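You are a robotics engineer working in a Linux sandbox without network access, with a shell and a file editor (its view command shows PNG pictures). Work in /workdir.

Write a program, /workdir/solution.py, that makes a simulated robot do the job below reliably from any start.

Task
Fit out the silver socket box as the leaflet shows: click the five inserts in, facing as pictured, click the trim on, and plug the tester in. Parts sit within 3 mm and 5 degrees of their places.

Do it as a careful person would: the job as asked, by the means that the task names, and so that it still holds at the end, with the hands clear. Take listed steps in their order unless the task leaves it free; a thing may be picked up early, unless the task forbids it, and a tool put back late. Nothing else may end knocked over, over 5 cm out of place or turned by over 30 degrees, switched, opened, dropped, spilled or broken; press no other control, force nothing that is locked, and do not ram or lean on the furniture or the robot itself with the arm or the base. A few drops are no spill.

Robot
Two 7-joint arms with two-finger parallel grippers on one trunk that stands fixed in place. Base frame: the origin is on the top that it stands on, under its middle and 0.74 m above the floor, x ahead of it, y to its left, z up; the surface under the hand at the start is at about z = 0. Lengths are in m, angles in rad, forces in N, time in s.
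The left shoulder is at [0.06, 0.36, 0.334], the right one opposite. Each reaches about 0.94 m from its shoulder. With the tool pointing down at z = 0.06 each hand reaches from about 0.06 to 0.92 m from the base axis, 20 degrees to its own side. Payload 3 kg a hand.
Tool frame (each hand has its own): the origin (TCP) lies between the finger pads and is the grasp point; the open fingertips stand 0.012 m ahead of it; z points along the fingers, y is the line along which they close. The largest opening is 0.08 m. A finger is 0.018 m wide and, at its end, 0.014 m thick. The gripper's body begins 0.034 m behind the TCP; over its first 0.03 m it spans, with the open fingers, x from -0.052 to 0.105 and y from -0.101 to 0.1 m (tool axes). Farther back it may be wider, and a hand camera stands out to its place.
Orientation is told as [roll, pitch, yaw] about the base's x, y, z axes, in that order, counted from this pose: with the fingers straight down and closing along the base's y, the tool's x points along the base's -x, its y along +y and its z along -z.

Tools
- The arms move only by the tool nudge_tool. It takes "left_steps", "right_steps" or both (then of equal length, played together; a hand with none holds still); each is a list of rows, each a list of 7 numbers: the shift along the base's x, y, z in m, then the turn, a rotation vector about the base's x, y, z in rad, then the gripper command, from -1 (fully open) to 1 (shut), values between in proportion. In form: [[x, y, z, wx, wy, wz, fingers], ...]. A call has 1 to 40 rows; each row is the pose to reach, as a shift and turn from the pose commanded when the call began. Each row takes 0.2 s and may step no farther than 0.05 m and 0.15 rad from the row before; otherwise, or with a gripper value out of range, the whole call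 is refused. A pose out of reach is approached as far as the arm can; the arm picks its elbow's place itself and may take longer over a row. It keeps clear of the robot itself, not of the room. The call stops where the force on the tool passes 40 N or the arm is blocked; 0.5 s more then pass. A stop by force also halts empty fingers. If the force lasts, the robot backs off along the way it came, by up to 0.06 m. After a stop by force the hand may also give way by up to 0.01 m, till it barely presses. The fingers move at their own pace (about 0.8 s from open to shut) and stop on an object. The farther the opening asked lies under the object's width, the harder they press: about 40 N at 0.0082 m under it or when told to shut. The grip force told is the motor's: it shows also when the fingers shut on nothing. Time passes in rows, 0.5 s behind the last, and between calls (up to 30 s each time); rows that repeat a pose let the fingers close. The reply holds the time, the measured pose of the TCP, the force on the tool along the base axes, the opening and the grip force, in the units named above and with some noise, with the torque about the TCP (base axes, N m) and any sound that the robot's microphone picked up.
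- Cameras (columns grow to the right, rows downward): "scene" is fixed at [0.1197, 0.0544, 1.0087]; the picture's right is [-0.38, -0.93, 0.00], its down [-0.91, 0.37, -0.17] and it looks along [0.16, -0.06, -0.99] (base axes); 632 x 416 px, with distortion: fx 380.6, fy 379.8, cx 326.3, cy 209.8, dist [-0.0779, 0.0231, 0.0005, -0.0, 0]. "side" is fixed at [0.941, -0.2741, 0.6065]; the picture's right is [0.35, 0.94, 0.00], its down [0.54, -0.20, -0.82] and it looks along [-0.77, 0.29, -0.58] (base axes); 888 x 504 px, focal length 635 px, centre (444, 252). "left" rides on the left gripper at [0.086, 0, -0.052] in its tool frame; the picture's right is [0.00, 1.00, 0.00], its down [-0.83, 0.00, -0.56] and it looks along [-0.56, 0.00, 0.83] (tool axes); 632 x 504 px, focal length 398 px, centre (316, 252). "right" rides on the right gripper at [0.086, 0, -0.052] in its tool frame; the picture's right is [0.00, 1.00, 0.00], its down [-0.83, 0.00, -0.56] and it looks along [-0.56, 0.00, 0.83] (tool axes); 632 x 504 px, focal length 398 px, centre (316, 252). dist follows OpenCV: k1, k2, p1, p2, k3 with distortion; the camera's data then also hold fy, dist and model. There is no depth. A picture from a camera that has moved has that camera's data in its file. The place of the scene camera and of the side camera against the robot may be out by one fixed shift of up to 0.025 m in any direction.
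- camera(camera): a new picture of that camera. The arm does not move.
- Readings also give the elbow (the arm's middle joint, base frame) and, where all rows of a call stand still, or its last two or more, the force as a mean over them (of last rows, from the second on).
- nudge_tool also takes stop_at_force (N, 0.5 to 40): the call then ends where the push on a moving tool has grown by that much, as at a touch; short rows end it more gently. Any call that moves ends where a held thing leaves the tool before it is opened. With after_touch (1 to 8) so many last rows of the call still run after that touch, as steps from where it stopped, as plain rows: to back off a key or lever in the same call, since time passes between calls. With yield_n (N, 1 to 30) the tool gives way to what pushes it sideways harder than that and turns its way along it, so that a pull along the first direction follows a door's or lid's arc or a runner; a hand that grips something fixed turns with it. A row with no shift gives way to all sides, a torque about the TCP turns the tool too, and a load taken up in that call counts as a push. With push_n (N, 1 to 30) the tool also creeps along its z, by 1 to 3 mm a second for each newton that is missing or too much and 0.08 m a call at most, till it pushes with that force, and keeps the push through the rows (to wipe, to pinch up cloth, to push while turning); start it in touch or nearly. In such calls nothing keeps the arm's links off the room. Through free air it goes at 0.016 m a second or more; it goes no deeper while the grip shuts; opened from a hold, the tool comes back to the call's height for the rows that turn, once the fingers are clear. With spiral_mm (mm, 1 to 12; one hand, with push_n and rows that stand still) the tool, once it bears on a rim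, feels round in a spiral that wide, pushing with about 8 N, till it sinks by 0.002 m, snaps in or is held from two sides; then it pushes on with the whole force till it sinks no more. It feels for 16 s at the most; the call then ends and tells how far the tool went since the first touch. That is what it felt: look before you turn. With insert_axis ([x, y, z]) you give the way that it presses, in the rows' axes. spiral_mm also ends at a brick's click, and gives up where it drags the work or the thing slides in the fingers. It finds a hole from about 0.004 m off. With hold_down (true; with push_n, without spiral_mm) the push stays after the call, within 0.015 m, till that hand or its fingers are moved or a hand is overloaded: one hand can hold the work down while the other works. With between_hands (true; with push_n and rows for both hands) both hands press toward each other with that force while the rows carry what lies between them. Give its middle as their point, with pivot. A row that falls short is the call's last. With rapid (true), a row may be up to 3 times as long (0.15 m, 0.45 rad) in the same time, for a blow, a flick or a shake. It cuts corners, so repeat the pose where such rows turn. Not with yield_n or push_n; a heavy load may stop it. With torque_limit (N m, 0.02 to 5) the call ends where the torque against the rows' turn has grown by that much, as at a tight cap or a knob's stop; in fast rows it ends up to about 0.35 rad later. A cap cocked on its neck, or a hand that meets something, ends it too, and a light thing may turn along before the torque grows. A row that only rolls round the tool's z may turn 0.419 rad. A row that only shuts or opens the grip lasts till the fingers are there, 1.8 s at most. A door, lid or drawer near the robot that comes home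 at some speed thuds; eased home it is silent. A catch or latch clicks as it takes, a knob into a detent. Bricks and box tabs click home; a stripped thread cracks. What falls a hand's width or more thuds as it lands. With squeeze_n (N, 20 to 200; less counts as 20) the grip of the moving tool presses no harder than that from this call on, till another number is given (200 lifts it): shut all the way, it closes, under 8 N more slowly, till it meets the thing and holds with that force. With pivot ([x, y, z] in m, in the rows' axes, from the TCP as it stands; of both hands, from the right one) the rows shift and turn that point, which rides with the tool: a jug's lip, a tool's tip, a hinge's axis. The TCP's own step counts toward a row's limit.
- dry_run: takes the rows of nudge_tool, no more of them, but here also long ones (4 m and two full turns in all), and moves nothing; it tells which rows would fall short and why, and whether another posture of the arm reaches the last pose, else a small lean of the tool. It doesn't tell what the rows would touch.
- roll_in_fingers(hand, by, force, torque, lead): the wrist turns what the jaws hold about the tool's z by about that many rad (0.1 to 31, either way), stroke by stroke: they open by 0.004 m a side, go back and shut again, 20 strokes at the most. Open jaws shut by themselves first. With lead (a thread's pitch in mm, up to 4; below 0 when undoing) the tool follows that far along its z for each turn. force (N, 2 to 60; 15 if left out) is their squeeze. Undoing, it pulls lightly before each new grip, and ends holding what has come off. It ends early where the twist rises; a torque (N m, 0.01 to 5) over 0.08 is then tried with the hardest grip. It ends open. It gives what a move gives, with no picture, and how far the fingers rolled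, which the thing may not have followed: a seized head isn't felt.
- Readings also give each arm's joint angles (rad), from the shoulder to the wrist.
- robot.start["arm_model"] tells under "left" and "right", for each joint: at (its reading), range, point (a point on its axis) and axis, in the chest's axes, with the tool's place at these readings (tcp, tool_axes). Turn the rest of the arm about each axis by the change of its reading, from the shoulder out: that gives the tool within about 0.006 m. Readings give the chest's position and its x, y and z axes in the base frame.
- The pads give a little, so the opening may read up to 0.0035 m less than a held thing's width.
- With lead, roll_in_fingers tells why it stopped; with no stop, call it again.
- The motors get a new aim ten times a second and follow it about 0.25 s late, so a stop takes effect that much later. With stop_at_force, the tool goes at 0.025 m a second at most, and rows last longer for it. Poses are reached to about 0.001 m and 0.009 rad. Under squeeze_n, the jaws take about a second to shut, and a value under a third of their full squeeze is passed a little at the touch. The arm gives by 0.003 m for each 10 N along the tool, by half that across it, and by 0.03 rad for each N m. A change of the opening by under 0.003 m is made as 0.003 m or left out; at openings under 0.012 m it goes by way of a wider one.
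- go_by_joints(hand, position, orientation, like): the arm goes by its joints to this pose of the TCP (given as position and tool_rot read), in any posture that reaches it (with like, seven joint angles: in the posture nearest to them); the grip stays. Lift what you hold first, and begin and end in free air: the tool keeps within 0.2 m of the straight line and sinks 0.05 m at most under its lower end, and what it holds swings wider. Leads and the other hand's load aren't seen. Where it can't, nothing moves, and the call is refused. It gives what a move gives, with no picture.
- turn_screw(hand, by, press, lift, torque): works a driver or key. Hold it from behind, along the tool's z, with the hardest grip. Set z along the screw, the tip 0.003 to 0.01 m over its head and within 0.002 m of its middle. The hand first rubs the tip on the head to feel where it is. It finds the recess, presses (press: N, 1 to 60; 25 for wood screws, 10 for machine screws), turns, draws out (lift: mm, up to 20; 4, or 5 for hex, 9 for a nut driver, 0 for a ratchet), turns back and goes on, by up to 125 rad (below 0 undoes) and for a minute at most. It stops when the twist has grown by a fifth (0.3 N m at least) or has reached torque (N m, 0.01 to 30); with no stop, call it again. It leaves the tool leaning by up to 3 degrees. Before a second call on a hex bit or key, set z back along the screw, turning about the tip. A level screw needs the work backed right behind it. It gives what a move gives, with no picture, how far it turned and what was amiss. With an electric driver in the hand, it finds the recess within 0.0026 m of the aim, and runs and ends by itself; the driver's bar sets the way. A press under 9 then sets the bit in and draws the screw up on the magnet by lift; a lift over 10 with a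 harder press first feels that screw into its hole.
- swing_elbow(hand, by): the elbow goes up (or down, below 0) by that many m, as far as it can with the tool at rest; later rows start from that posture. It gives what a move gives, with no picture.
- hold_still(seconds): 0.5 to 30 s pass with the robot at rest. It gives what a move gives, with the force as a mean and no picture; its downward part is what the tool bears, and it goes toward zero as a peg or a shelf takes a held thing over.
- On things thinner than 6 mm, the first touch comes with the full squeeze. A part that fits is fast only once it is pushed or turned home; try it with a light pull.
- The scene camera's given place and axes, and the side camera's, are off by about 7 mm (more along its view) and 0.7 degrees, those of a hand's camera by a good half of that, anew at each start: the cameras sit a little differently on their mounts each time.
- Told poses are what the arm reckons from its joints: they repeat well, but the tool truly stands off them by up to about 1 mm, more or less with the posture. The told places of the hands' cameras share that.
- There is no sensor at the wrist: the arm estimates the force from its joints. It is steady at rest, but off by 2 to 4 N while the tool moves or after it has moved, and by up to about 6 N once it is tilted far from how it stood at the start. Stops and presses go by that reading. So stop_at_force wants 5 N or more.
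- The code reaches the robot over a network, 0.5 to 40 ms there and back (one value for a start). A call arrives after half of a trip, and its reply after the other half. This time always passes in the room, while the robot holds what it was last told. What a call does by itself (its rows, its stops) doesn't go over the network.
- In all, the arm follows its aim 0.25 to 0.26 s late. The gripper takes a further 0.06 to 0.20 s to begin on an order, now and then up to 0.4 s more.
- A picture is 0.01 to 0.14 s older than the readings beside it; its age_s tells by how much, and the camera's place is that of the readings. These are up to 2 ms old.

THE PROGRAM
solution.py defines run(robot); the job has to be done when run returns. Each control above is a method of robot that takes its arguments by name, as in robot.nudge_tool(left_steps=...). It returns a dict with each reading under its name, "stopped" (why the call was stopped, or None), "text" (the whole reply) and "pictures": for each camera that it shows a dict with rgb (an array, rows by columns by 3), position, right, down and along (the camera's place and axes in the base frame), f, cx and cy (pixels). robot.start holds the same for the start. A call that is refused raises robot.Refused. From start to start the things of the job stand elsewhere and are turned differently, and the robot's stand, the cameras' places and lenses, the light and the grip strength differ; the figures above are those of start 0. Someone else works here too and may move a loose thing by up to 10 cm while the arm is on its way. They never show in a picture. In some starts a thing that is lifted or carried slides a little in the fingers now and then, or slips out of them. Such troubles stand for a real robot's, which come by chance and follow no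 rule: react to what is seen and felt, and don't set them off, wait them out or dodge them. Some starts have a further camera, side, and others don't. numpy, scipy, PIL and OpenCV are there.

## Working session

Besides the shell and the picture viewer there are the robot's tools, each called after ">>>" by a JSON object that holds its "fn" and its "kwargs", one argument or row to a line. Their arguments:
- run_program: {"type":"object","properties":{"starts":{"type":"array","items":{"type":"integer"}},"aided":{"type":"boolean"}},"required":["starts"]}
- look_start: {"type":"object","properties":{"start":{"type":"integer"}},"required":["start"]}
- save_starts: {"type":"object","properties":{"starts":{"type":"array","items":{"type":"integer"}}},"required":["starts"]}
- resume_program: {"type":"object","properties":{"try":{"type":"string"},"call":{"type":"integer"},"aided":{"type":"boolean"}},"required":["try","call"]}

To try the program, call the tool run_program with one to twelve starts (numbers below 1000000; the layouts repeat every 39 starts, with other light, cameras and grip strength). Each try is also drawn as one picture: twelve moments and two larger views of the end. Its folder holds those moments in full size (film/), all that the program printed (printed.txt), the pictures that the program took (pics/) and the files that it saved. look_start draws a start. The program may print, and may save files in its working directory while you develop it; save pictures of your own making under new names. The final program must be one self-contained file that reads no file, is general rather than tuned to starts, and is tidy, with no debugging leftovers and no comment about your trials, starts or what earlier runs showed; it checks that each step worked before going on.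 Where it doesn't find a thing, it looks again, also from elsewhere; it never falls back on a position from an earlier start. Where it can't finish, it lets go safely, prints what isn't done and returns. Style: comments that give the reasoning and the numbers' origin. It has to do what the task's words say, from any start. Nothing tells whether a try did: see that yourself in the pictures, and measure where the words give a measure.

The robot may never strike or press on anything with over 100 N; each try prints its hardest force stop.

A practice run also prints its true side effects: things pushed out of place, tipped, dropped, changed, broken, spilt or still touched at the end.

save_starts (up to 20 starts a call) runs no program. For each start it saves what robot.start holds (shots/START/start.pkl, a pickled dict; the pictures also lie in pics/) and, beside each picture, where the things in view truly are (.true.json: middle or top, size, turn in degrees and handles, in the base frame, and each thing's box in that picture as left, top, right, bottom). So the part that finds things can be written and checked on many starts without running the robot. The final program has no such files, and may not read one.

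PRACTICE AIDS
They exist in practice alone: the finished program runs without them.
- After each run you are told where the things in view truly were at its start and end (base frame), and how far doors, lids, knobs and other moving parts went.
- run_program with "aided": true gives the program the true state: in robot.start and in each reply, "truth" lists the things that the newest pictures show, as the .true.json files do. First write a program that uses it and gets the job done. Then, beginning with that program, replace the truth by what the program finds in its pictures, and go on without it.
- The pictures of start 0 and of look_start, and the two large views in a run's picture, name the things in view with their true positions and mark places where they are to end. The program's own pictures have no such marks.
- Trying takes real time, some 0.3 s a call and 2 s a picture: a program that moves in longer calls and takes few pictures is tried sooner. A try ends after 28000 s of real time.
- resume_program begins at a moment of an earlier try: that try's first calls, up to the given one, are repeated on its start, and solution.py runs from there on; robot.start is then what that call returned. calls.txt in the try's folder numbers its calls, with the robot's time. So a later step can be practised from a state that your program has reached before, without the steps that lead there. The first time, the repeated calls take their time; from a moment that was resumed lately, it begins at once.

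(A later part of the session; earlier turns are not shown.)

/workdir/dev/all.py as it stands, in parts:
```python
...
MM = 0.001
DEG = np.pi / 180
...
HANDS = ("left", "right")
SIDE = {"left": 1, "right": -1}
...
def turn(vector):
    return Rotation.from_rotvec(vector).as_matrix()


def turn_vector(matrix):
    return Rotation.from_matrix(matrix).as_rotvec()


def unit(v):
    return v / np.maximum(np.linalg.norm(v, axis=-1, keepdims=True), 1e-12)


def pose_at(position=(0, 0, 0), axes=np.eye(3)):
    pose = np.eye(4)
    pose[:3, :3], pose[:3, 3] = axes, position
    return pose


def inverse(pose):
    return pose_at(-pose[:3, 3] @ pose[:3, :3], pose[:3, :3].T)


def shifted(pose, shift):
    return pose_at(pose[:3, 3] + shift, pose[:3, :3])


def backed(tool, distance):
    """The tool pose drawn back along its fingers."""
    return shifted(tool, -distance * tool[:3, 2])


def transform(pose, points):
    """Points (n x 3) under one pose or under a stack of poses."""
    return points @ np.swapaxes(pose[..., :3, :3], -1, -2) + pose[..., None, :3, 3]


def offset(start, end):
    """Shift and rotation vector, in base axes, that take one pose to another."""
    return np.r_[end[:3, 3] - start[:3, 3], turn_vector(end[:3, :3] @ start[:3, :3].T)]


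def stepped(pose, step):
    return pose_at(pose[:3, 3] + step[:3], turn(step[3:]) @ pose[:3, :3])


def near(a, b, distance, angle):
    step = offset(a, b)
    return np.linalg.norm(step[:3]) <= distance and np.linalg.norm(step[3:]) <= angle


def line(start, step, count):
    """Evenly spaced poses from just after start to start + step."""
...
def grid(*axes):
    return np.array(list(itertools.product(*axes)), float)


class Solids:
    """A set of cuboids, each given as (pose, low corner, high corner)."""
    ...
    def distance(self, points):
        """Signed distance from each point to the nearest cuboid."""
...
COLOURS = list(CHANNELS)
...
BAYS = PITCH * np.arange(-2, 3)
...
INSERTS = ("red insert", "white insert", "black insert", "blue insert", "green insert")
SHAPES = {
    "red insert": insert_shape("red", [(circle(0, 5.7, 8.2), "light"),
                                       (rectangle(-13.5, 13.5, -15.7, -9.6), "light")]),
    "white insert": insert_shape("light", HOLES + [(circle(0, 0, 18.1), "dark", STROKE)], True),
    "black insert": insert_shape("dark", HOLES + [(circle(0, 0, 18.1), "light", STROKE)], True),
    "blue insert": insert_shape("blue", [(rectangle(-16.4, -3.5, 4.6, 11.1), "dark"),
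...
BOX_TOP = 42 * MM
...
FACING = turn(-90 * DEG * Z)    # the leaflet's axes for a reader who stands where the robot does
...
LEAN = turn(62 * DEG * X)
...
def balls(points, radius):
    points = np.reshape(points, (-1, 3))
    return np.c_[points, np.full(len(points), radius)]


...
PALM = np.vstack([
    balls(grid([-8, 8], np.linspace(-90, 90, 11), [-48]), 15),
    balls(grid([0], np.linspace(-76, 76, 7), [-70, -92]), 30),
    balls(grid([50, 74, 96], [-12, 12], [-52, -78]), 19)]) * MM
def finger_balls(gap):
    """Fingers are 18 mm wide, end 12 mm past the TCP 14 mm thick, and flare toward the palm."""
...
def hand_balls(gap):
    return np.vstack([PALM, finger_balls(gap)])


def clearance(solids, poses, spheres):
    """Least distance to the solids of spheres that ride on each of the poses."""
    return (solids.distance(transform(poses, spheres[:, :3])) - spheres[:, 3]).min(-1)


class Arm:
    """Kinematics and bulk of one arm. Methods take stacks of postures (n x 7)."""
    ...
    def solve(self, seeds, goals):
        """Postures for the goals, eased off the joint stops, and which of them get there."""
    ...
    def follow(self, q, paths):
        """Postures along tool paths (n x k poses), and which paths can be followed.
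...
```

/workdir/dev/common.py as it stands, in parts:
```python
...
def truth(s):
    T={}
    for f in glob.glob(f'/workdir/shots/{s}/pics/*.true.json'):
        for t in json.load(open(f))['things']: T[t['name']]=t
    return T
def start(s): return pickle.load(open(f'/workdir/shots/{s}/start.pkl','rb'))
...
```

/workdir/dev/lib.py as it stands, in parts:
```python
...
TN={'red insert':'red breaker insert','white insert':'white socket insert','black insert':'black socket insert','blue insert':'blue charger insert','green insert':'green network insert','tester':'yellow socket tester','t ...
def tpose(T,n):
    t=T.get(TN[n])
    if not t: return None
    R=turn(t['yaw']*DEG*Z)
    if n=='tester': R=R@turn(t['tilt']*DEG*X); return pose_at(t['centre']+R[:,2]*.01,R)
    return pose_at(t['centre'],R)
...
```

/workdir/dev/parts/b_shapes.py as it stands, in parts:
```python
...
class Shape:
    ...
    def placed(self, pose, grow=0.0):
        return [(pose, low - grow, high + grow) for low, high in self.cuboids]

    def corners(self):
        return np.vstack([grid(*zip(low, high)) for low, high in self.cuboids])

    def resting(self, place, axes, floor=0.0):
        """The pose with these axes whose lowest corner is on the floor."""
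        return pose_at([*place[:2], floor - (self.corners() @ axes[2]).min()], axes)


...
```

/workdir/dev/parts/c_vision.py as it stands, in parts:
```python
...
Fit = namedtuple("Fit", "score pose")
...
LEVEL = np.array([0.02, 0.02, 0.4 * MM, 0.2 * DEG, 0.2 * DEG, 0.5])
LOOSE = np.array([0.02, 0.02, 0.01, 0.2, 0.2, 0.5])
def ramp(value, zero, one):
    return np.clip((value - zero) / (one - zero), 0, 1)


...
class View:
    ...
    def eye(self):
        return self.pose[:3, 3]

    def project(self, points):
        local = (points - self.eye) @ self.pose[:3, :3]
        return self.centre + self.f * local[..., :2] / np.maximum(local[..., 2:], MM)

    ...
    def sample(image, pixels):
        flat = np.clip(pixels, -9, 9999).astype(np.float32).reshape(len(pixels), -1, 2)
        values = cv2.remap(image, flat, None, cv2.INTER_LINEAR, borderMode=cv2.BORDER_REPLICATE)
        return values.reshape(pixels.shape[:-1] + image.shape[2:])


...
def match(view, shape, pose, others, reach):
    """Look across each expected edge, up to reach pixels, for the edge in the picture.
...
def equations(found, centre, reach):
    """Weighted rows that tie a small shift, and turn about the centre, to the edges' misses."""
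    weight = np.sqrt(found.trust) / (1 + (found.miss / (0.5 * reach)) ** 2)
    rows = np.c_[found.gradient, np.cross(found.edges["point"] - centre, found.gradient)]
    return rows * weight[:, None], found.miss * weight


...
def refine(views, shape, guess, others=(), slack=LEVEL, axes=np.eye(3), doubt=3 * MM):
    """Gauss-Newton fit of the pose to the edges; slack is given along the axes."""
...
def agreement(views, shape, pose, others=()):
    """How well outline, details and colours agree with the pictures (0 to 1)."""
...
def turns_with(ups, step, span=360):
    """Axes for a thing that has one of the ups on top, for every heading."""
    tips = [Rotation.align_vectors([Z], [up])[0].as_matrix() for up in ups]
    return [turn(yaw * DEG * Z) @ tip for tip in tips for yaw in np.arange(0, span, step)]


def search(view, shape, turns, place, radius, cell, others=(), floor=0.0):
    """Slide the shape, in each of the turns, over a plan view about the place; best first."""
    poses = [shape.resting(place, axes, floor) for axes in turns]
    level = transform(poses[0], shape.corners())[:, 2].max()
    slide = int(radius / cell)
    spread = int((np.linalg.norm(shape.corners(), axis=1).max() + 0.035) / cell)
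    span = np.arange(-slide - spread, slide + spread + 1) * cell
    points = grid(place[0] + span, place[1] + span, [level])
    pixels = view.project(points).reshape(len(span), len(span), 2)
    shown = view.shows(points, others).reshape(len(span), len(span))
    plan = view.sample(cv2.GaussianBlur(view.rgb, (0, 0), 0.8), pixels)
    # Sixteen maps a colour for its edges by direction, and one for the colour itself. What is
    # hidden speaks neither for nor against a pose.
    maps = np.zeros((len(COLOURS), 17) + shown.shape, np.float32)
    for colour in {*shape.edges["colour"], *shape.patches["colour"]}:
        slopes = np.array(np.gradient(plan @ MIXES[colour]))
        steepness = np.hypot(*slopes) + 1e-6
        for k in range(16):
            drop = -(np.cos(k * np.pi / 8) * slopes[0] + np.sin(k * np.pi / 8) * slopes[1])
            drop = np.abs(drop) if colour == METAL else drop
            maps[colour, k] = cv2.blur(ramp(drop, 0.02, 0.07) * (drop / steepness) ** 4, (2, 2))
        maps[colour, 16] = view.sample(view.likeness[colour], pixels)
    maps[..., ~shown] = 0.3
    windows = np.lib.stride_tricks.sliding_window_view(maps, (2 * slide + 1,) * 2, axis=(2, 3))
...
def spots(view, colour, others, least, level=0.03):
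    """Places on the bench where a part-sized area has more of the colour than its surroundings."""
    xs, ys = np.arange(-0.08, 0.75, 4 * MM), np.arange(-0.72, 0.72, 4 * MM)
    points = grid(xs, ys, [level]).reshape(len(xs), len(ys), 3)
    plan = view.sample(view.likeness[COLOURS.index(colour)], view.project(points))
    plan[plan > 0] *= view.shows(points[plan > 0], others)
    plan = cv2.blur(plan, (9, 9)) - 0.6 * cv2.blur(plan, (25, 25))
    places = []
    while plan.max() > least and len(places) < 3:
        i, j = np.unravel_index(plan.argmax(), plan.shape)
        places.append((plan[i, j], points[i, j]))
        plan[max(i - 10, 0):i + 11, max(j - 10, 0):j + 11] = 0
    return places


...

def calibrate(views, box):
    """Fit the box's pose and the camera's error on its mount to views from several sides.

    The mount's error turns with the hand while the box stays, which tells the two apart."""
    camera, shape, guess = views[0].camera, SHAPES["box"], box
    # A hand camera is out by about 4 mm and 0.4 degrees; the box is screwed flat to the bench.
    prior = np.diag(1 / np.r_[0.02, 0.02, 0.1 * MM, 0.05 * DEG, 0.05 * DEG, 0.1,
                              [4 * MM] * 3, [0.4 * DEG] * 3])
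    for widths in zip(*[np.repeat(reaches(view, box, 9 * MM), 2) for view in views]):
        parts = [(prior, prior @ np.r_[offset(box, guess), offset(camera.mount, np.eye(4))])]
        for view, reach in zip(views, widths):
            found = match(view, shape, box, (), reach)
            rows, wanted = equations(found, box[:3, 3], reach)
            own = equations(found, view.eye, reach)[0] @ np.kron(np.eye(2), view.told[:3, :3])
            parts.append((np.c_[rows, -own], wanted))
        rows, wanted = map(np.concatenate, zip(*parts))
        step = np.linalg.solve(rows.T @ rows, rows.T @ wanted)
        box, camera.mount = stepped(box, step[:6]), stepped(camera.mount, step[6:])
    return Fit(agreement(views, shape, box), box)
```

```bash
cd /workdir/dev && python3 - <<'E'
s=open('parts/c_vision.py').read()
a=s.index('def calibrate')
s=s[:a]+'''def find_about(view, shape, guess, others=(), slack=LEVEL):
    """Fit a thing whose turn is known, and its place to within 2 cm."""
    floor = transform(guess, shape.corners())[:, 2].min()
    fits = search(view, shape, [guess[:3, :3]], guess[:3, 3], 0.02, 1.5 * MM, others, floor)
    return refine([view], shape, fits[0].pose if fits else guess, others, slack)


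def calibrate(views, box):
    """Fit the box's pose and the camera's error on its mount to views from several sides.

    The mount's error turns with the hand while the box stays, which tells the two apart."""
    camera, shape, guess = views[0].camera, SHAPES["box"], box
    # A hand camera is out by about 4 mm and 0.4 degrees; the box is screwed flat to the bench.
    prior = np.diag(1 / np.r_[0.02, 0.02, 0.02 * MM, 0.02 * DEG, 0.02 * DEG, 0.1,
                              [4 * MM] * 3, [0.4 * DEG] * 3])
    seen = [find_about(view, shape, box, slack=LOOSE).pose for view in views]
    for reach in (3, 4, 3, 2, 2):
        parts = [(prior, prior @ np.r_[offset(box, guess), offset(camera.mount, np.eye(4))])]
        for view, pose in zip(views, seen):
            found = match(view, shape, pose, (), reach)
            rows, wanted = equations(found, pose[:3, 3], reach)
            own = equations(found, view.eye, reach)[0] @ np.kron(np.eye(2), view.told[:3, :3])
            parts.append((np.c_[rows, -own], wanted + rows @ offset(box, pose)))
        rows, wanted = map(np.concatenate, zip(*parts))
        step = np.linalg.solve(rows.T @ rows, rows.T @ wanted)
        box, camera.mount = stepped(box, step[:6]), stepped(camera.mount, step[6:])
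        seen = [box] * len(views)
    return Fit(agreement(views, shape, box), box)


'''
s=s.replace('''    plan = view.sample(view.likeness[COLOURS.index(colour)], view.project(points))
    plan[plan > 0]''','''    pixels = view.project(points)
    plan = view.sample(view.likeness[COLOURS.index(colour)], pixels)
    if colour == "light":
        # Under a lamp the bench is as light as a white part is elsewhere, but over a wider area.
        light = view.sample(cv2.blur(view.rgb, (3, 3)), pixels).min(2) + 0.01
        bench = np.maximum(cv2.morphologyEx(light, cv2.MORPH_OPEN, np.ones((19, 19))), 0.6)
        plan = ramp(light / bench, 1.15, 1.6)
    plan[plan > 0]''')
open('parts/c_vision.py','w').write(s)
E
cat > parts/e_plan.py <<'E'
# ---------------------------------------------------------------------------------- planning

Grip = namedtuple("Grip", "hold width opening cost")    # hold: the tool's pose in the part's axes
Goal = namedtuple("Goal", "pose slack cost")            # slack: how far above it one may let go
Plan = namedtuple("Plan", "hand grip goal posture")     # posture: the arm's, standing off the part
STAND_OFF = 0.075       # the camera's axis crosses the fingers' this far ahead of the TCP
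CARRY_FLOOR = 0.068     # carried things pass 18 mm over the fitted box, and no higher than that
ROUTE_STEPS = 30
PARK = np.array([0, -0.8, 0, 2.5, 0, 1.44, 0])          # folded, the hand high over its own side
# Postures to start solving from: elbow up, leaning and lying to either side, wrist either way.
SEEDS = np.array([[*arm, roll] for roll in (-2, 0.5) for arm in (
    (0.7, 0, 0, 2.4, 0, 0.8), (0.2, 0.2, 0.6, 2.4, 0, 0.8), (0.2, -0.5, 0.9, 2.7, 0.8, 0.7),
    (-0.2, -1.3, 1.6, 2.7, 1.5, 1.3), (1.4, -0.5, -0.9, 2.7, -0.8, 0.7),
    (1.8, -1.3, -1.6, 2.7, -1.5, 1.3), (0.6, 0.7, 1.0, 2.0, -0.7, 1.0))])


class Bench:
    """Where things are, and the room that they take."""

    def __init__(self, shoulders):
        self.poses, self.leaflet, self.rest = {}, None, None
        base = np.eye(4)
        # The robot's own trunk: the camera pole with its round foot and plate, and the arms' feet.
        self.trunk = [(pose_at(axes=turn(a * DEG * Z)), (-0.043, -0.018, 0), (0.043, 0.018, 0.09))
                      for a in (0, 45, 90, 135)]
        self.trunk += [(base, (-0.075, -0.029, 0.085), (0.075, 0.029, 0.122)),
                       (base, (-0.017, -0.017, 0), (0.017, 0.017, 1))]
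        for shoulder in shoulders:
            foot = pose_at(shoulder * [1, 1, 0])
            self.trunk += [(foot, (-0.155, -0.1, 0), (0.03, 0.1, 0.025)),
                           (foot, (-0.13, -0.065, 0), (0.07, 0.065, 0.14)),
                           (foot, (-0.055, -0.055, 0), (0.055, 0.055, 0.2))]

    def things(self, *without):
        """Cuboids for all that stands on the bench."""
        cuboids = list(self.trunk)
        for name, pose in self.poses.items():
            if name not in without:
                cuboids += SHAPES[name].placed(pose)
        if self.leaflet is not None:
            cuboids += [(self.leaflet @ pose_at(axes=LEAN), (-0.21, 0, -0.03), (0.21, 0.3, 0)),
                        (self.leaflet, (-0.15, 0.1, 0), (0.15, 0.195, 0.18))]
        if self.rest is not None:
            cuboids += [(self.rest, (x - 0.003, -0.036, 0), (x + 0.003, 0.036, 0.012))
                        for x in (-0.078, 0.078)]
            cuboids += [(self.rest, (-0.078, -0.008, 0), (0.078, 0.008, 0.005))]
        return cuboids

    def solids(self, *without):
        """The things, the bench top, and the bench's back board and the wall at its left end."""
        x, y = self.poses["box"][:2, 3] if "box" in self.poses else (0.3, 0)
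        room = [((-2, -2, -1), (2, 2, 0)), ((x + 0.5, -2, 0), (2, 2, 0.3)),
                ((-2, y + 0.68, 0), (2, 2, 2))]
        return Solids(self.things(*without) + [(np.eye(4), *corners) for corners in room])

    def seat(self, name):
        """Where the leaflet wants a part."""
        if name == "trim":
            place = (0, 0, 4)
        elif name == "tester":
            place = (BAYS[INSERTS.index("white insert")], 0, 8 + 17.5)
        else:
            place = (BAYS[INSERTS.index(name)], 0, -11)
        return self.poses["box"] @ pose_at(np.multiply(place, MM))

    def free_places(self, name, count=4):
        """Roomy spots of the bench near the part and in easy reach."""
        places = grid(np.arange(0.15, 0.5, 0.02), np.arange(-0.44, 0.45, 0.02), [0.01])
        room = Solids(self.things(name)).distance(places)
        from_shoulder = np.hypot(places[:, 0] - 0.06, np.abs(places[:, 1]) - 0.36)
        merit = (np.minimum(room, 0.12) + np.minimum(from_shoulder - 0.32, 0)
                 - 0.1 * np.linalg.norm(places - self.poses[name][:3, 3], axis=1))
        chosen = []
        for k in np.argsort(-merit):
            if room[k] > 0.055 and all(np.linalg.norm(places[k] - p) > 0.12 for p in chosen):
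                chosen.append(places[k])
        return chosen[:count]


def grips(name, pose):
    """Ways to take a part that lies in this pose."""
    # Each pinch: the pads' middle and the closing axis in the part's axes, its width, a cost.
    leans = (0, 15, 30, 45, 55, 65, -15, -30, -45, -55, -65)
    if name == "trim":
        # The fingertips end 1.5 mm above the frame's underside, as it is flush with the box's
        # sides. Where the leaflet leaves no room across the frame, its middle bars serve.
        high = 6.5 * np.sign(pose[2, 2])
        pinches = [((0, 0, high), Y, 58, 0), ((0, 0, high), X, 57.6, 2),
                   ((26, 0, high), Y, 58, 1), ((-26, 0, high), Y, 58, 1)]
        leans = (0,)
    elif name == "tester":
        pinches = [((0, 0, 2), X, 40, 0), ((0, 0, 2), Y, 36, 0)]
    else:
        pinches = [((0, 0, 15), X, 45, 0.3), ((0, 0, 15), Y, 45, 0)]
        if pose[2, 2] < 0.7:
            pinches += [((0, 0, -5), X, 40.5, 0), ((0, 0, -5), Y, 40.5, 0)]
    for (middle, axis, width, cost), sign, lean in itertools.product(pinches, (1, -1), leans):
        up = pose[2, :3]
        if abs(up @ axis) < 0.72:
            along = turn(lean * DEG * axis) @ unit(axis * (up @ axis) - up)
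            axes = np.c_[np.cross(sign * axis, along), sign * axis, along]
            # The pads' middle is 3 mm ahead of the TCP.
            hold = backed(pose_at(np.multiply(middle, MM), axes), 3 * MM)
            yield Grip(hold, width * MM, None, cost)


def lean_of(tool):
    return np.arccos(np.clip(-tool[..., 2, 2], -1, 1))


def raised(name, tool, hold):
    """The tool moved up or down until the part in it is at carrying height."""
    lowest = transform(tool @ inverse(hold), SHAPES[name].corners())[:, 2].min()
    return shifted(tool, (CARRY_FLOOR - lowest) * Z)


def lifted(name, tool, hold):
    """Where the tool lifts a part to; one that leans draws back a little as it rises."""
    rise = max(raised(name, tool, hold)[2, 3] - tool[2, 3], 0.01)
    return shifted(tool, rise * (Z - 0.4 * tool[:3, 2] * [1, 1, 0]))


def routes(start, end, count=ROUTE_STEPS):
    """Tool paths with their costs: turning either way round, on the way or in the open middle."""
    change = end[:3, :3] @ start[:3, :3].T
    heading = np.arctan2(change[1, 0] - change[0, 1], change[0, 0] + change[1, 1])
    tip = turn_vector(turn(-heading * Z) @ change)
    a, b = start[:3, 3], end[:3, 3]
    hub = np.array([0.29, np.clip(b[1], -0.05, 0.05), max(a[2], b[2]) + 0.03 * np.linalg.norm(tip)])
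    for yaw in (heading, heading - np.copysign(2 * np.pi, heading)):
        for extra, stops in enumerate(([[*a, 0], [*b, 1]], [[*a, 0], [*hub, 0.5], [*b, 1]],
                                       [[*a, 0], [*hub, 0], [*hub, 1], [*b, 1]])):
            stops = np.array(stops)
            # A turn of one radian takes as long as a shift of 0.25 m.
            legs = np.diff(stops, axis=0) * [1, 1, 1, 0.25 * np.hypot(yaw, np.linalg.norm(tip))]
            way = np.r_[0, np.cumsum(np.linalg.norm(legs, axis=1) + 1e-9)]
            at = np.array([np.interp(np.linspace(0, way[-1], count + 1)[1:], way, column)
                           for column in stops.T]).T
            path = np.tile(np.eye(4), (count, 1, 1))
            path[:, :3, :3] = turn(at[:, 3:] * yaw * Z) @ turn(at[:, 3:] * tip) @ start[:3, :3]
            path[:, :3, 3] = at[:, :3]
            yield way[-1] + 0.05 * extra, path


class Planner:
    """Chooses grips, postures and paths for one arm at a time; the other one is parked."""

    def __init__(self, arms, bench):
        self.arms, self.bench = arms, bench

    def arm_room(self, hand, q, solids):
        """For each posture, the arm's distance from the solids, from itself and from its twin."""
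        def body(arm, postures):
            centres = [arm.centres(postures), transform(arm.pose(postures), PALM[::2, :3])]
            return np.concatenate(centres, 1), np.r_[arm.spheres[:, 3], PALM[::2, 3]]

        def apart(a, a_radii, b, b_radii):
            between = np.linalg.norm(a[:, :, None] - b[:, None], axis=-1)
            return (between - a_radii[:, None] - b_radii).min((1, 2))

        arm = self.arms[hand]
        centres, radii = body(arm, q)
        link = np.r_[arm.link, np.full(len(radii) - len(arm.link), 6)]
        links, outer, inner = (link > 0) & (link < 6), link >= 5, link <= 1
        twin = body(self.arms[HANDS[hand == "left"]], PARK[None])
        return np.min([(solids.distance(centres[:, links]) - radii[links]).min(1),
                       apart(centres[:, outer], radii[outer], centres[:, inner], radii[inner]),
                       apart(centres, radii, *twin) - 0.03], axis=0)

    def strain(self, hand, q):
        """A cost for postures (... x k x 7) that come near a joint stop or lay the elbow low."""
        arm = self.arms[hand]
        return (ramp(arm.room(q).min(-1), 0.25, 0) * 1.5
                + ramp(np.abs(q[..., 1]).max(-1), 0.8, 1.7) * 0.7)

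    def postures(self, hand, tools, now):
        """Different postures for each of the tool poses, and the index of the pose for each."""
        seeds = np.vstack([now, SEEDS])
        index = np.repeat(np.arange(len(tools)), len(seeds))
        q, good = self.arms[hand].solve(np.tile(seeds, (len(tools), 1)), np.array(tools)[index])
        good &= self.arms[hand].room(q) > 0.03
        for k in np.flatnonzero(good):
            same = (index[:k] == index[k]) & good[:k]
            good[k] = not (np.abs(q[:k][same] - q[k]).max(1) < 0.3).any()
        return q[good], index[good]

    def stance(self, hand, tools, gap, now, dip=0.0):
        """The easiest posture for one of the tool poses from which the tool can advance by dip."""
        solids, arm = self.bench.solids(), self.arms[hand]
        tools = [tool for tool in tools if clearance(solids, tool, hand_balls(gap)) > 3 * MM
                 and clearance(solids, backed(tool, -dip), PALM) > 4 * MM]
        q, index = self.postures(hand, tools, now) if tools else ((), ())
        if not len(q):
            return None
        down, good = arm.follow(q, np.array([[backed(tools[k], -dip)] for k in index]))
        good &= np.minimum(self.arm_room(hand, q, solids),
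                           self.arm_room(hand, down[:, 0], solids)) > 0.012
        cost = self.strain(hand, down) + 0.3 * np.linalg.norm(q - now, axis=1)
        return q[good][cost[good].argmin()] if good.any() else None

    def joint_path(self, hand, start, end, gap):
        """Postures to pass through with an empty hand, or None."""
        arm, solids, spheres = self.arms[hand], self.bench.solids(), hand_balls(gap)

        def clear(a, b):
            q = np.linspace(a, b, int(np.abs(b - a).max() / 0.04) + 2)
            room = np.minimum(self.arm_room(hand, q, solids),
                              clearance(solids, arm.pose(q), spheres))
            # 25 mm are wanted, but an end that has less can only be left by degrees.
            ends = [room[k] - 2 * MM + 0.03 * np.abs(q - q[k]).max(1) for k in (0, -1)]
            return room.min() > -3 * MM and (room >= np.minimum(np.minimum(*ends), 0.025)).all()

        def above(q):
            tool = arm.pose(q)
            shift = 0.3 * (np.array([0.3, 0.1 * SIDE[hand], 0.5]) - tool[:3, 3])
            return arm.solve(q[None], shifted(tool, shift)[None])[0][0]

        a, b = above(start), above(end)
        for stops in ([], [b], [a], [a, b]):
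            path = [start, *stops, end]
            if all(map(clear, path, path[1:])):
                return path[1:]
        a, b = (a if clear(start, a) else start), (b if clear(b, end) else end)
        chance = np.random.default_rng(0)
        for spread in np.linspace(0, 0.7, 150):
            share = chance.uniform(0.2, 1)
            middle = (1 - share) * (a + b) / 2 + share * PARK + chance.normal(0, spread, 7)
            if (arm.room(middle) > 0.1 and arm.pose(middle)[2, 3] > 0.15
                    and self.arm_room(hand, middle[None], solids)[0] > 0.025
                    and clearance(solids, arm.pose(middle), spheres) > 0.025
                    and clear(a, middle) and clear(middle, b)):
                return [a, middle, b, end]
        return None

    def route_clear(self, name, grip, path, solids):
        """Whether hand and part pass everything on a carrying path."""
        shape = SHAPES[name]
        part = transform(inverse(grip.hold), np.vstack([shape.corners(), shape.edges["point"][::4]]))
        room = clearance(solids, path, np.vstack([hand_balls(grip.width), balls(part, 0)]))
        return room.min() > max(min(0.01, room[0] - MM, room[-1] - MM), 2 * MM)

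    def carry(self, hand, name, grip, start, end, now, sink):
        """Feasible paths for a held part, best first; at the end it has to sink by so much."""
        solids, options = self.bench.solids(name), list(routes(start, end))
        paths = np.array([[*path, shifted(end, -sink * Z)] for _, path in options])
        q, good = self.arms[hand].follow(np.tile(now, (len(paths), 1)), paths)
        for k in np.argsort([cost for cost, _ in options] + self.strain(hand, q)):
            if (good[k] and self.route_clear(name, grip, options[k][1], solids)
                    and self.arm_room(hand, q[k], solids).min() > 6 * MM):
                yield options[k][1]

    def takeable(self, name, pose):
        """The grips that have room, each with the opening that leaves most of it."""
        around = self.bench.solids(name)
        beside = Solids(self.bench.things(name))
        itself = Solids(SHAPES[name].placed(pose))
        for grip in grips(name, pose):
            tool = pose @ grip.hold
            way = np.array([backed(tool, d) for d in (0, 0.01, 0.02, 0.035, 0.05, STAND_OFF)])
            if (lean_of(tool) > 70 * DEG or clearance(itself, tool, PALM) < MM
                    or clearance(around, way, PALM).min() < 4 * MM
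                    or clearance(around, tool, finger_balls(grip.width)) < MM):
                continue
            room, opening = max(
                (min(clearance(beside, way, finger_balls(grip.width + 2 * play)).min(), play),
                 grip.width + 2 * play) for play in MM * np.array([2, 3, 5, 8]))
            if room > MM:
                cost = grip.cost + 2 * ramp(room, 5 * MM, MM) + 2 * lean_of(tool) ** 2
                yield grip._replace(opening=opening, cost=cost + lean_of(tool))

    def letting_go(self, name, width, tools, slack):
        """For each tool pose, the least rise (up to slack) at which the hand can open, else nan."""
        solids, rises = self.bench.solids(name), np.full(len(tools), np.nan)
        fingers = np.vstack([finger_balls(width), finger_balls(width + 8 * MM)])
        for rise in np.arange(0, slack + 1e-6, 0.5 * MM if slack < 0.008 else 1.5 * MM):
            todo = np.flatnonzero(np.isnan(rises))
            trial = tools[todo]
            trial[:, 2, 3] += rise
            rises[todo[(clearance(solids, trial, fingers) > 0.9 * MM)
                       & (clearance(solids, trial, PALM) > 4 * MM)]] = rise
        return rises

    def pairs(self, name, pose, goals):
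        """The pairs of grip and goal for which the hand has room at both ends, best first."""
        found = []
        for grip in self.takeable(name, pose):
            usable = [goal for goal in goals if lean_of(goal.pose @ grip.hold) < 62 * DEG]
            if usable:
                tools = np.array([goal.pose @ grip.hold for goal in usable])
                rises = self.letting_go(name, grip.width, tools, usable[0].slack)
                found += [(grip.cost + goal.cost + 3 * lean_of(tool) ** 2 + 20 * rise, grip, goal,
                           shifted(tool, rise * Z))
                          for goal, tool, rise in zip(usable, tools, rises) if not np.isnan(rise)]
        return sorted(found, key=lambda pair: pair[0])

    def transfer(self, name, pose, goals, now, barred=()):
        """The best way to bring a part from its pose to one of the goals in one grip, or None."""
        pairs, solids = self.pairs(name, pose, goals), self.bench.solids(name)
        for first in range(0, min(len(pairs), 96), 12):
            options = []
            for hand in HANDS:
                batch = [pair for pair in pairs[first:first + 12] if not any(
                    hand == other and near(pose @ pair[1].hold, tool, 0.01, 8 * DEG)
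                    for other, tool in barred)]
                options += self._rehearse(hand, name, pose, batch, now[hand])
            for _, plan, q, route in sorted(options, key=lambda option: option[0])[:200]:
                if (self.route_clear(name, plan.grip, route, solids)
                        and self.arm_room(plan.hand, q, solids).min() > 0.012):
                    return plan
        return None

    def _rehearse(self, hand, name, pose, pairs, now):
        """Play taking, carrying and setting down through on the arm's model."""
        stand_offs = [backed(pose @ grip.hold, STAND_OFF) for _, grip, _, _ in pairs]
        postures, index = self.postures(hand, stand_offs, now) if pairs else ((), ())
        trials = []
        for k in set(index):
            cost, grip, goal, release = pairs[k]
            take = pose @ grip.hold
            up, over = lifted(name, take, grip.hold), raised(name, release, grip.hold)
            for length, route in routes(up, over):
                path = np.concatenate([line(stand_offs[k], offset(stand_offs[k], take), 3),
                                       line(take, offset(take, up), 3), route,
                                       line(over, offset(over, release), 2),
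                                       [backed(release, 0.03), backed(release, 0.06)]])
                trials += [(cost + length + 0.15 * np.linalg.norm(q - now),
                            Plan(hand, grip, goal, q), path, route) for q in postures[index == k]]
        if not trials:
            return []
        costs, plans, paths, ways = zip(*trials)
        q, good = self.arms[hand].follow(np.array([p.posture for p in plans]), np.array(paths))
        costs = costs + self.strain(hand, q)
        return [(costs[k], plans[k], q[k], ways[k]) for k in np.flatnonzero(good)]

    def seats(self, name):
        """A part may be let go once its seat guides it; the rest of the way it is pressed."""
        slack = {"trim": 3 * MM, "tester": 6 * MM}.get(name, 18 * MM)
        return [Goal(self.bench.seat(name) @ pose_at(axes=turn(k * np.pi * Z)), slack, 0)
                for k in range(1 + SHAPES[name].twofold)]

    def on_bench(self, name, ups):
        shape, things = SHAPES[name], Solids(self.bench.things(name))
        poses = [(shape.resting(place, axes), 0.3 * rank)
                 for rank, place in enumerate(self.bench.free_places(name))
                 for axes in turns_with(ups, 45)]
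        return [Goal(pose, 0, cost) for pose, cost in poses
                if things.distance(transform(pose, shape.edges["point"])).min() > 0.015]

    def onward(self, name, pose):
        """Sets of goals that bring a part on: its seat, or else a more nearly upright rest."""
        yield self.seats(name)
        if pose[2, 2] < -0.7:
            yield self.on_bench(name, (Y, -Y) if name == "tester" else (X, -X, Y, -Y))
        elif pose[2, 2] < 0.9 and name != "tester":
            yield self.on_bench(name, [Z])
        elif pose[2, 2] < 0.9 and "stand" in self.bench.poses:
            yield [Goal(self.bench.poses["stand"] @ pose_at(0.03 * Z, turn(k * np.pi * Z)), 0, 0)
                   for k in range(2)]

    def next_move(self, name, now, barred):
        """The next transfer of a part: onward, or first to where it can be taken better."""
        def advance(pose, bars):
            plans = (self.transfer(name, pose, goals, now, bars) for goals in self.onward(name, pose))
            return next((plan for plan in plans if plan), None)

        pose = self.bench.poses[name]
        plan = advance(pose, barred)
        if plan:
            return plan
        ups = (X, -X, Y, -Y, -Z) if name == "tester" else (X, -X, Y, -Y, -Z, Z)
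        goals = self.on_bench(name, [max(ups, key=lambda up: up @ pose[2, :3])])
        for _ in range(12):
            plan = self.transfer(name, pose, goals, now, barred)
            if plan is None or advance(plan.goal.pose, ()):
                break
            goals = [goal for goal in goals if goal is not plan.goal]
        return plan


E
cat > t2.py <<'E'
from lib import *
import time
BOX={0:(.3,-.025),1:(.3,.075),2:(.25,.025),3:(.3,-.025),4:(.3,.125),5:(.25,.175),6:(.3,-.025),7:(.3,.075),8:(.3,-.025),9:(.3,.025),10:(.3,-.125),11:(.3,-.025),12:(.3,.075),13:(.25,.125),14:(.3,-.025),15:(.3,-.025),16:(.25,.025),17:(.3,-.025),18:(.3,.075),19:(.3,.075),20:(.3,-.025),21:(.25,.025),22:(.3,.125),23:(.25,.025),24:(.3,-.025),25:(.3,.175),26:(.3,.075),27:(.3,-.125)}
def world(s):
    S=start(s);T=truth(s)
    arms={h:Arm(S['arm_model'][h],pose_at(S['chest position'])) for h in HANDS}
    b=Bench([a.shoulder for a in arms.values()])
    b.poses={n:tpose(T,n) for n in TN if tpose(T,n) is not None}
    b.poses['box']=pose_at([*BOX[s],BOX_TOP],FACING)
    b.poses.setdefault('stand',pose_at([BOX[s][0]-.055,BOX[s][1]-.22,.0125],FACING))
    t=T['socket box leaflet'];R=turn(t['yaw']*DEG*Z);b.leaflet=pose_at(np.r_[t['centre'][:2],0]-R[:,1]*.0965,R)
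    b.rest=shifted(b.poses['trim'],-.016*Z)
    return arms,b,Planner(arms,b)
if __name__=='__main__':
  for s in map(int,sys.argv[1:]):
    arms,b,P=world(s);now={h:PARK for h in HANDS};o=[];t00=time.time()
    for n in [*INSERTS,'trim','tester']:
        w=n[:4]+':'
        for k in range(3):
            p=P.next_move(n,now,[])
            if not p: w+='NONE';break
            jp=P.joint_path(p.hand,now[p.hand],p.posture,.08)
            w+='%s%.0f/%.0f%s%s '%(p.hand[0],lean_of(b.poses[n]@p.grip.hold)/DEG,lean_of(p.goal.pose@p.grip.hold)/DEG,'' if p.grip.opening-p.grip.width>.009 else 'tight','NOPATH' if jp is None else '+'*(len(jp)-1))
            b.poses[n]=p.goal.pose
            if p.goal.slack: break
        b.poses[n]=b.seat(n);o.append(w)
    print(s,*o,'%.0fs'%(time.time()-t00),flush=True)
E
export OMP_NUM_THREADS=1; (python3 t2.py $(seq 0 13) > o1.txt 2>&1 &  python3 t2.py $(seq 14 27) > o2.txt 2>&1; wait); cat o1.txt o2.txt
```

```text
0 red :r0/0  whit:l0/0  blac:l0/0+++  blue:r0/0+++  gree:r0/0  trim:r0/0  test:r0/0 r45/45  6s
1 red :r0/0  whit:r0/0  blac:l0/0  blue:r0/0+++  gree:r0/0  trim:r0/0  test:r45/45  5s
2 red :l15/15+++  whit:r0/0+++  blac:NONE blue:r0/0  gree:r0/0  trim:l0/0  test:l0/0 r45/45  5s
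3 red :l0/0  whit:r0/0+++  blac:l15/15  blue:r0/0  gree:l0/0  trim:l0/0tight  test:l45/45  5s
4 red :r0/0+  whit:r15/15  blac:l0/0+  blue:l0/0  gree:r0/0  trim:r0/0  test:l0/0 r65/25  6s
5 red :r15/15+  whit:NONE blac:r0/0  blue:r0/0+++  gree:r15/15+++  trim:r0/0  test:NONE 11s
6 red :NONE whit:r0/0  blac:l15/15  blue:l0/0+  gree:l0/0  trim:l0/0 r0/0  test:NONE 12s
7 red :r15/15  whit:r0/0+++  blac:l0/0+  blue:r0/0+  gree:r0/0  trim:r0/0tight  test:r45/45  5s
8 red :r0/0  whit:l0/0  blac:r0/0  blue:r0/0  gree:l55/55  trim:l0/0  test:l0/0 l45/45  5s
9 red :l15/15+++  whit:r0/0  blac:l0/0  blue:l0/0  gree:r30/30  trim:r0/0  test:NONE 11s
10 red :r15/15  whit:r0/0+  blac:l15/15  blue:l0/0  gree:r55/55+++  trim:l0/0  test:l45/45  5s
11 red :l0/0  whit:l0/0  blac:r0/0  blue:r0/0  gree:r15/15  trim:l0/0tight  test:l0/13 r45/45  5s
12 red :l15/15  whit:r0/0  blac:l0/0  blue:NONE gree:r0/0+++  trim:r0/0+  test:r30/30 l45/45  25s
13 red :r0/0  whit:NONE blac:r0/0  blue:l30/30+  gree:r0/0  trim:r0/0tight  test:r0/0 r45/45  11s
14 red :l0/0  whit:r0/0  blac:l15/15  blue:r15/15  gree:r15/15+++  trim:r0/0 r0/0+++  test:l45/45  6s
15 red :r0/0+  whit:r0/0  blac:l0/0  blue:r0/0  gree:l0/0+++  trim:l0/0  test:l15/15 r45/45  6s
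16 red :r0/0  whit:r30/30+  blac:l15/15  blue:r0/0+++  gree:r30/30  trim:r0/0  test:r45/45  5s
17 red :l0/0  whit:r0/0  blac:r0/0  blue:r0/0  gree:l0/0  trim:r0/0  test:r0/0 r45/45  5s
18 red :l15/15+++  whit:r0/0  blac:r0/0  blue:r15/15+++  gree:r15/15+++  trim:r0/0  test:l0/0 l45/45  8s
19 red :r0/0+  whit:r0/0  blac:l0/0  blue:r15/15  gree:r15/15+++  trim:r0/0  test:l0/0 l45/45+++  7s
20 red :l15/15  whit:r0/0+  blac:l0/0+++  blue:r0/0  gree:r15/15+++  trim:l0/0  test:l45/45  5s
21 red :r0/0+  whit:l45/45  blac:r0/0  blue:r0/0+++  gree:l0/0  trim:l0/0  test:l0/0+++ l45/45+++  7s
22 red :r0/0+  whit:r0/0  blac:r0/0  blue:r0/0  gree:r0/0+++  trim:r0/0  test:NONE 5s
23 red :NONE whit:r0/0+  blac:l0/0+++  blue:r15/15+++  gree:l45/45  trim:l0/0  test:l45/45  4s
24 red :l0/0+++  whit:r0/0  blac:r0/0  blue:r0/0+++  gree:r15/15  trim:r0/0tight  test:NONE 5s
25 red :r15/15  whit:r0/0NOPATH  blac:r0/0  blue:l0/0  gree:r0/0  trim:r0/0  test:r0/0 r55/35  7s
26 red :l15/15  whit:r0/0  blac:l0/0  blue:l0/0+  gree:r0/0  trim:r0/0  test:r55/35  4s
27 red :l0/0  whit:l15/15  blac:r15/15  blue:l0/0  gree:r15/15  trim:l0/0  test:l0/31+++  5s
```

```bash
cd /workdir && ls -la . dev dev/parts runs && wc -l dev/parts/*
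```

```text
.:
total 48
drwxr-xr-x  8 agent agent  4096 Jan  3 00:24 .
drwxr-xr-x 22 root  root   4096 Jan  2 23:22 ..
drwxr-xr-x  3 agent agent  4096 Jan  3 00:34 dev
drwxr-xr-x  2 agent agent  4096 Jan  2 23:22 pics
drwxr-xr-x 12 agent agent  4096 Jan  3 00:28 runs
drwxr-xr-x 30 agent agent  4096 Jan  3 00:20 shots
-rw-r--r--  1 agent agent 11224 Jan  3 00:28 solution.py
drwxr-xr-x  3 agent agent  4096 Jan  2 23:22 start0
drwxr-xr-x  2 agent agent  4096 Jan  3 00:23 v

dev:
total 132
drwxr-xr-x 3 agent agent  4096 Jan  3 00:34 .
drwxr-xr-x 8 agent agent  4096 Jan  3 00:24 ..
-rw-r--r-- 1 agent agent 59572 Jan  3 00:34 all.py
-rw-r--r-- 1 agent agent  1733 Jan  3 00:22 base0.py
-rw-r--r-- 1 agent agent   244 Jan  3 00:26 cal0.pkl
-rw-r--r-- 1 agent agent  1856 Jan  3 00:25 common.py
-rw-r--r-- 1 agent agent  4138 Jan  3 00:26 dims.py
-rw-r--r-- 1 agent agent  1414 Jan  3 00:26 kin0.py
-rw-r--r-- 1 agent agent  1856 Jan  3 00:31 lib.py
-rw-r--r-- 1 agent agent   788 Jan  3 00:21 mont.py
-rw-r--r-- 1 agent agent  1311 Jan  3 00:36 o1.txt
-rw-r--r-- 1 agent agent  1342 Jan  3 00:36 o2.txt
drwxr-xr-x 2 agent agent  4096 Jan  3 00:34 parts
-rw-r--r-- 1 agent agent 11224 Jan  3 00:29 survey_prog.py
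-rw-r--r-- 1 agent agent  1707 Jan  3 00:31 t1.py
-rw-r--r-- 1 agent agent  1703 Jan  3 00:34 t2.py

dev/parts:
total 80
drwxr-xr-x 2 agent agent  4096 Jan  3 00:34 .
drwxr-xr-x 3 agent agent  4096 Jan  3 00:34 ..
-rw-r--r-- 1 agent agent  4184 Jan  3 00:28 a_head.py
-rw-r--r-- 1 agent agent  9467 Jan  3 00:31 b_shapes.py
-rw-r--r-- 1 agent agent 19234 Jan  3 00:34 c_vision.py
-rw-r--r-- 1 agent agent  6055 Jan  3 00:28 d_arm.py
-rw-r--r-- 1 agent agent 20632 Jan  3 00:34 e_plan.py

runs:
total 48
drwxr-xr-x 12 agent agent 4096 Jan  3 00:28 .
drwxr-xr-x  8 agent agent 4096 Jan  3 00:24 ..
drwxr-xr-x  4 agent agent 4096 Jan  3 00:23 003_start0
drwxr-xr-x  4 agent agent 4096 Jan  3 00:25 004_start10
drwxr-xr-x  4 agent agent 4096 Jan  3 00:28 005_start1
drwxr-xr-x  4 agent agent 4096 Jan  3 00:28 005_start11
drwxr-xr-x  4 agent agent 4096 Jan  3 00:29 005_start12
drwxr-xr-x  4 agent agent 4096 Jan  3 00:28 005_start2
drwxr-xr-x  4 agent agent 4096 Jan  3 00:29 005_start3
drwxr-xr-x  4 agent agent 4096 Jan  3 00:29 005_start5
drwxr-xr-x  4 agent agent 4096 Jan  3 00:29 005_start6
drwxr-xr-x  4 agent agent 4096 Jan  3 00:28 005_start9
  121 dev/parts/a_head.py
  190 dev/parts/b_shapes.py
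  375 dev/parts/c_vision.py
  126 dev/parts/d_arm.py
  379 dev/parts/e_plan.py
 1191 total
```

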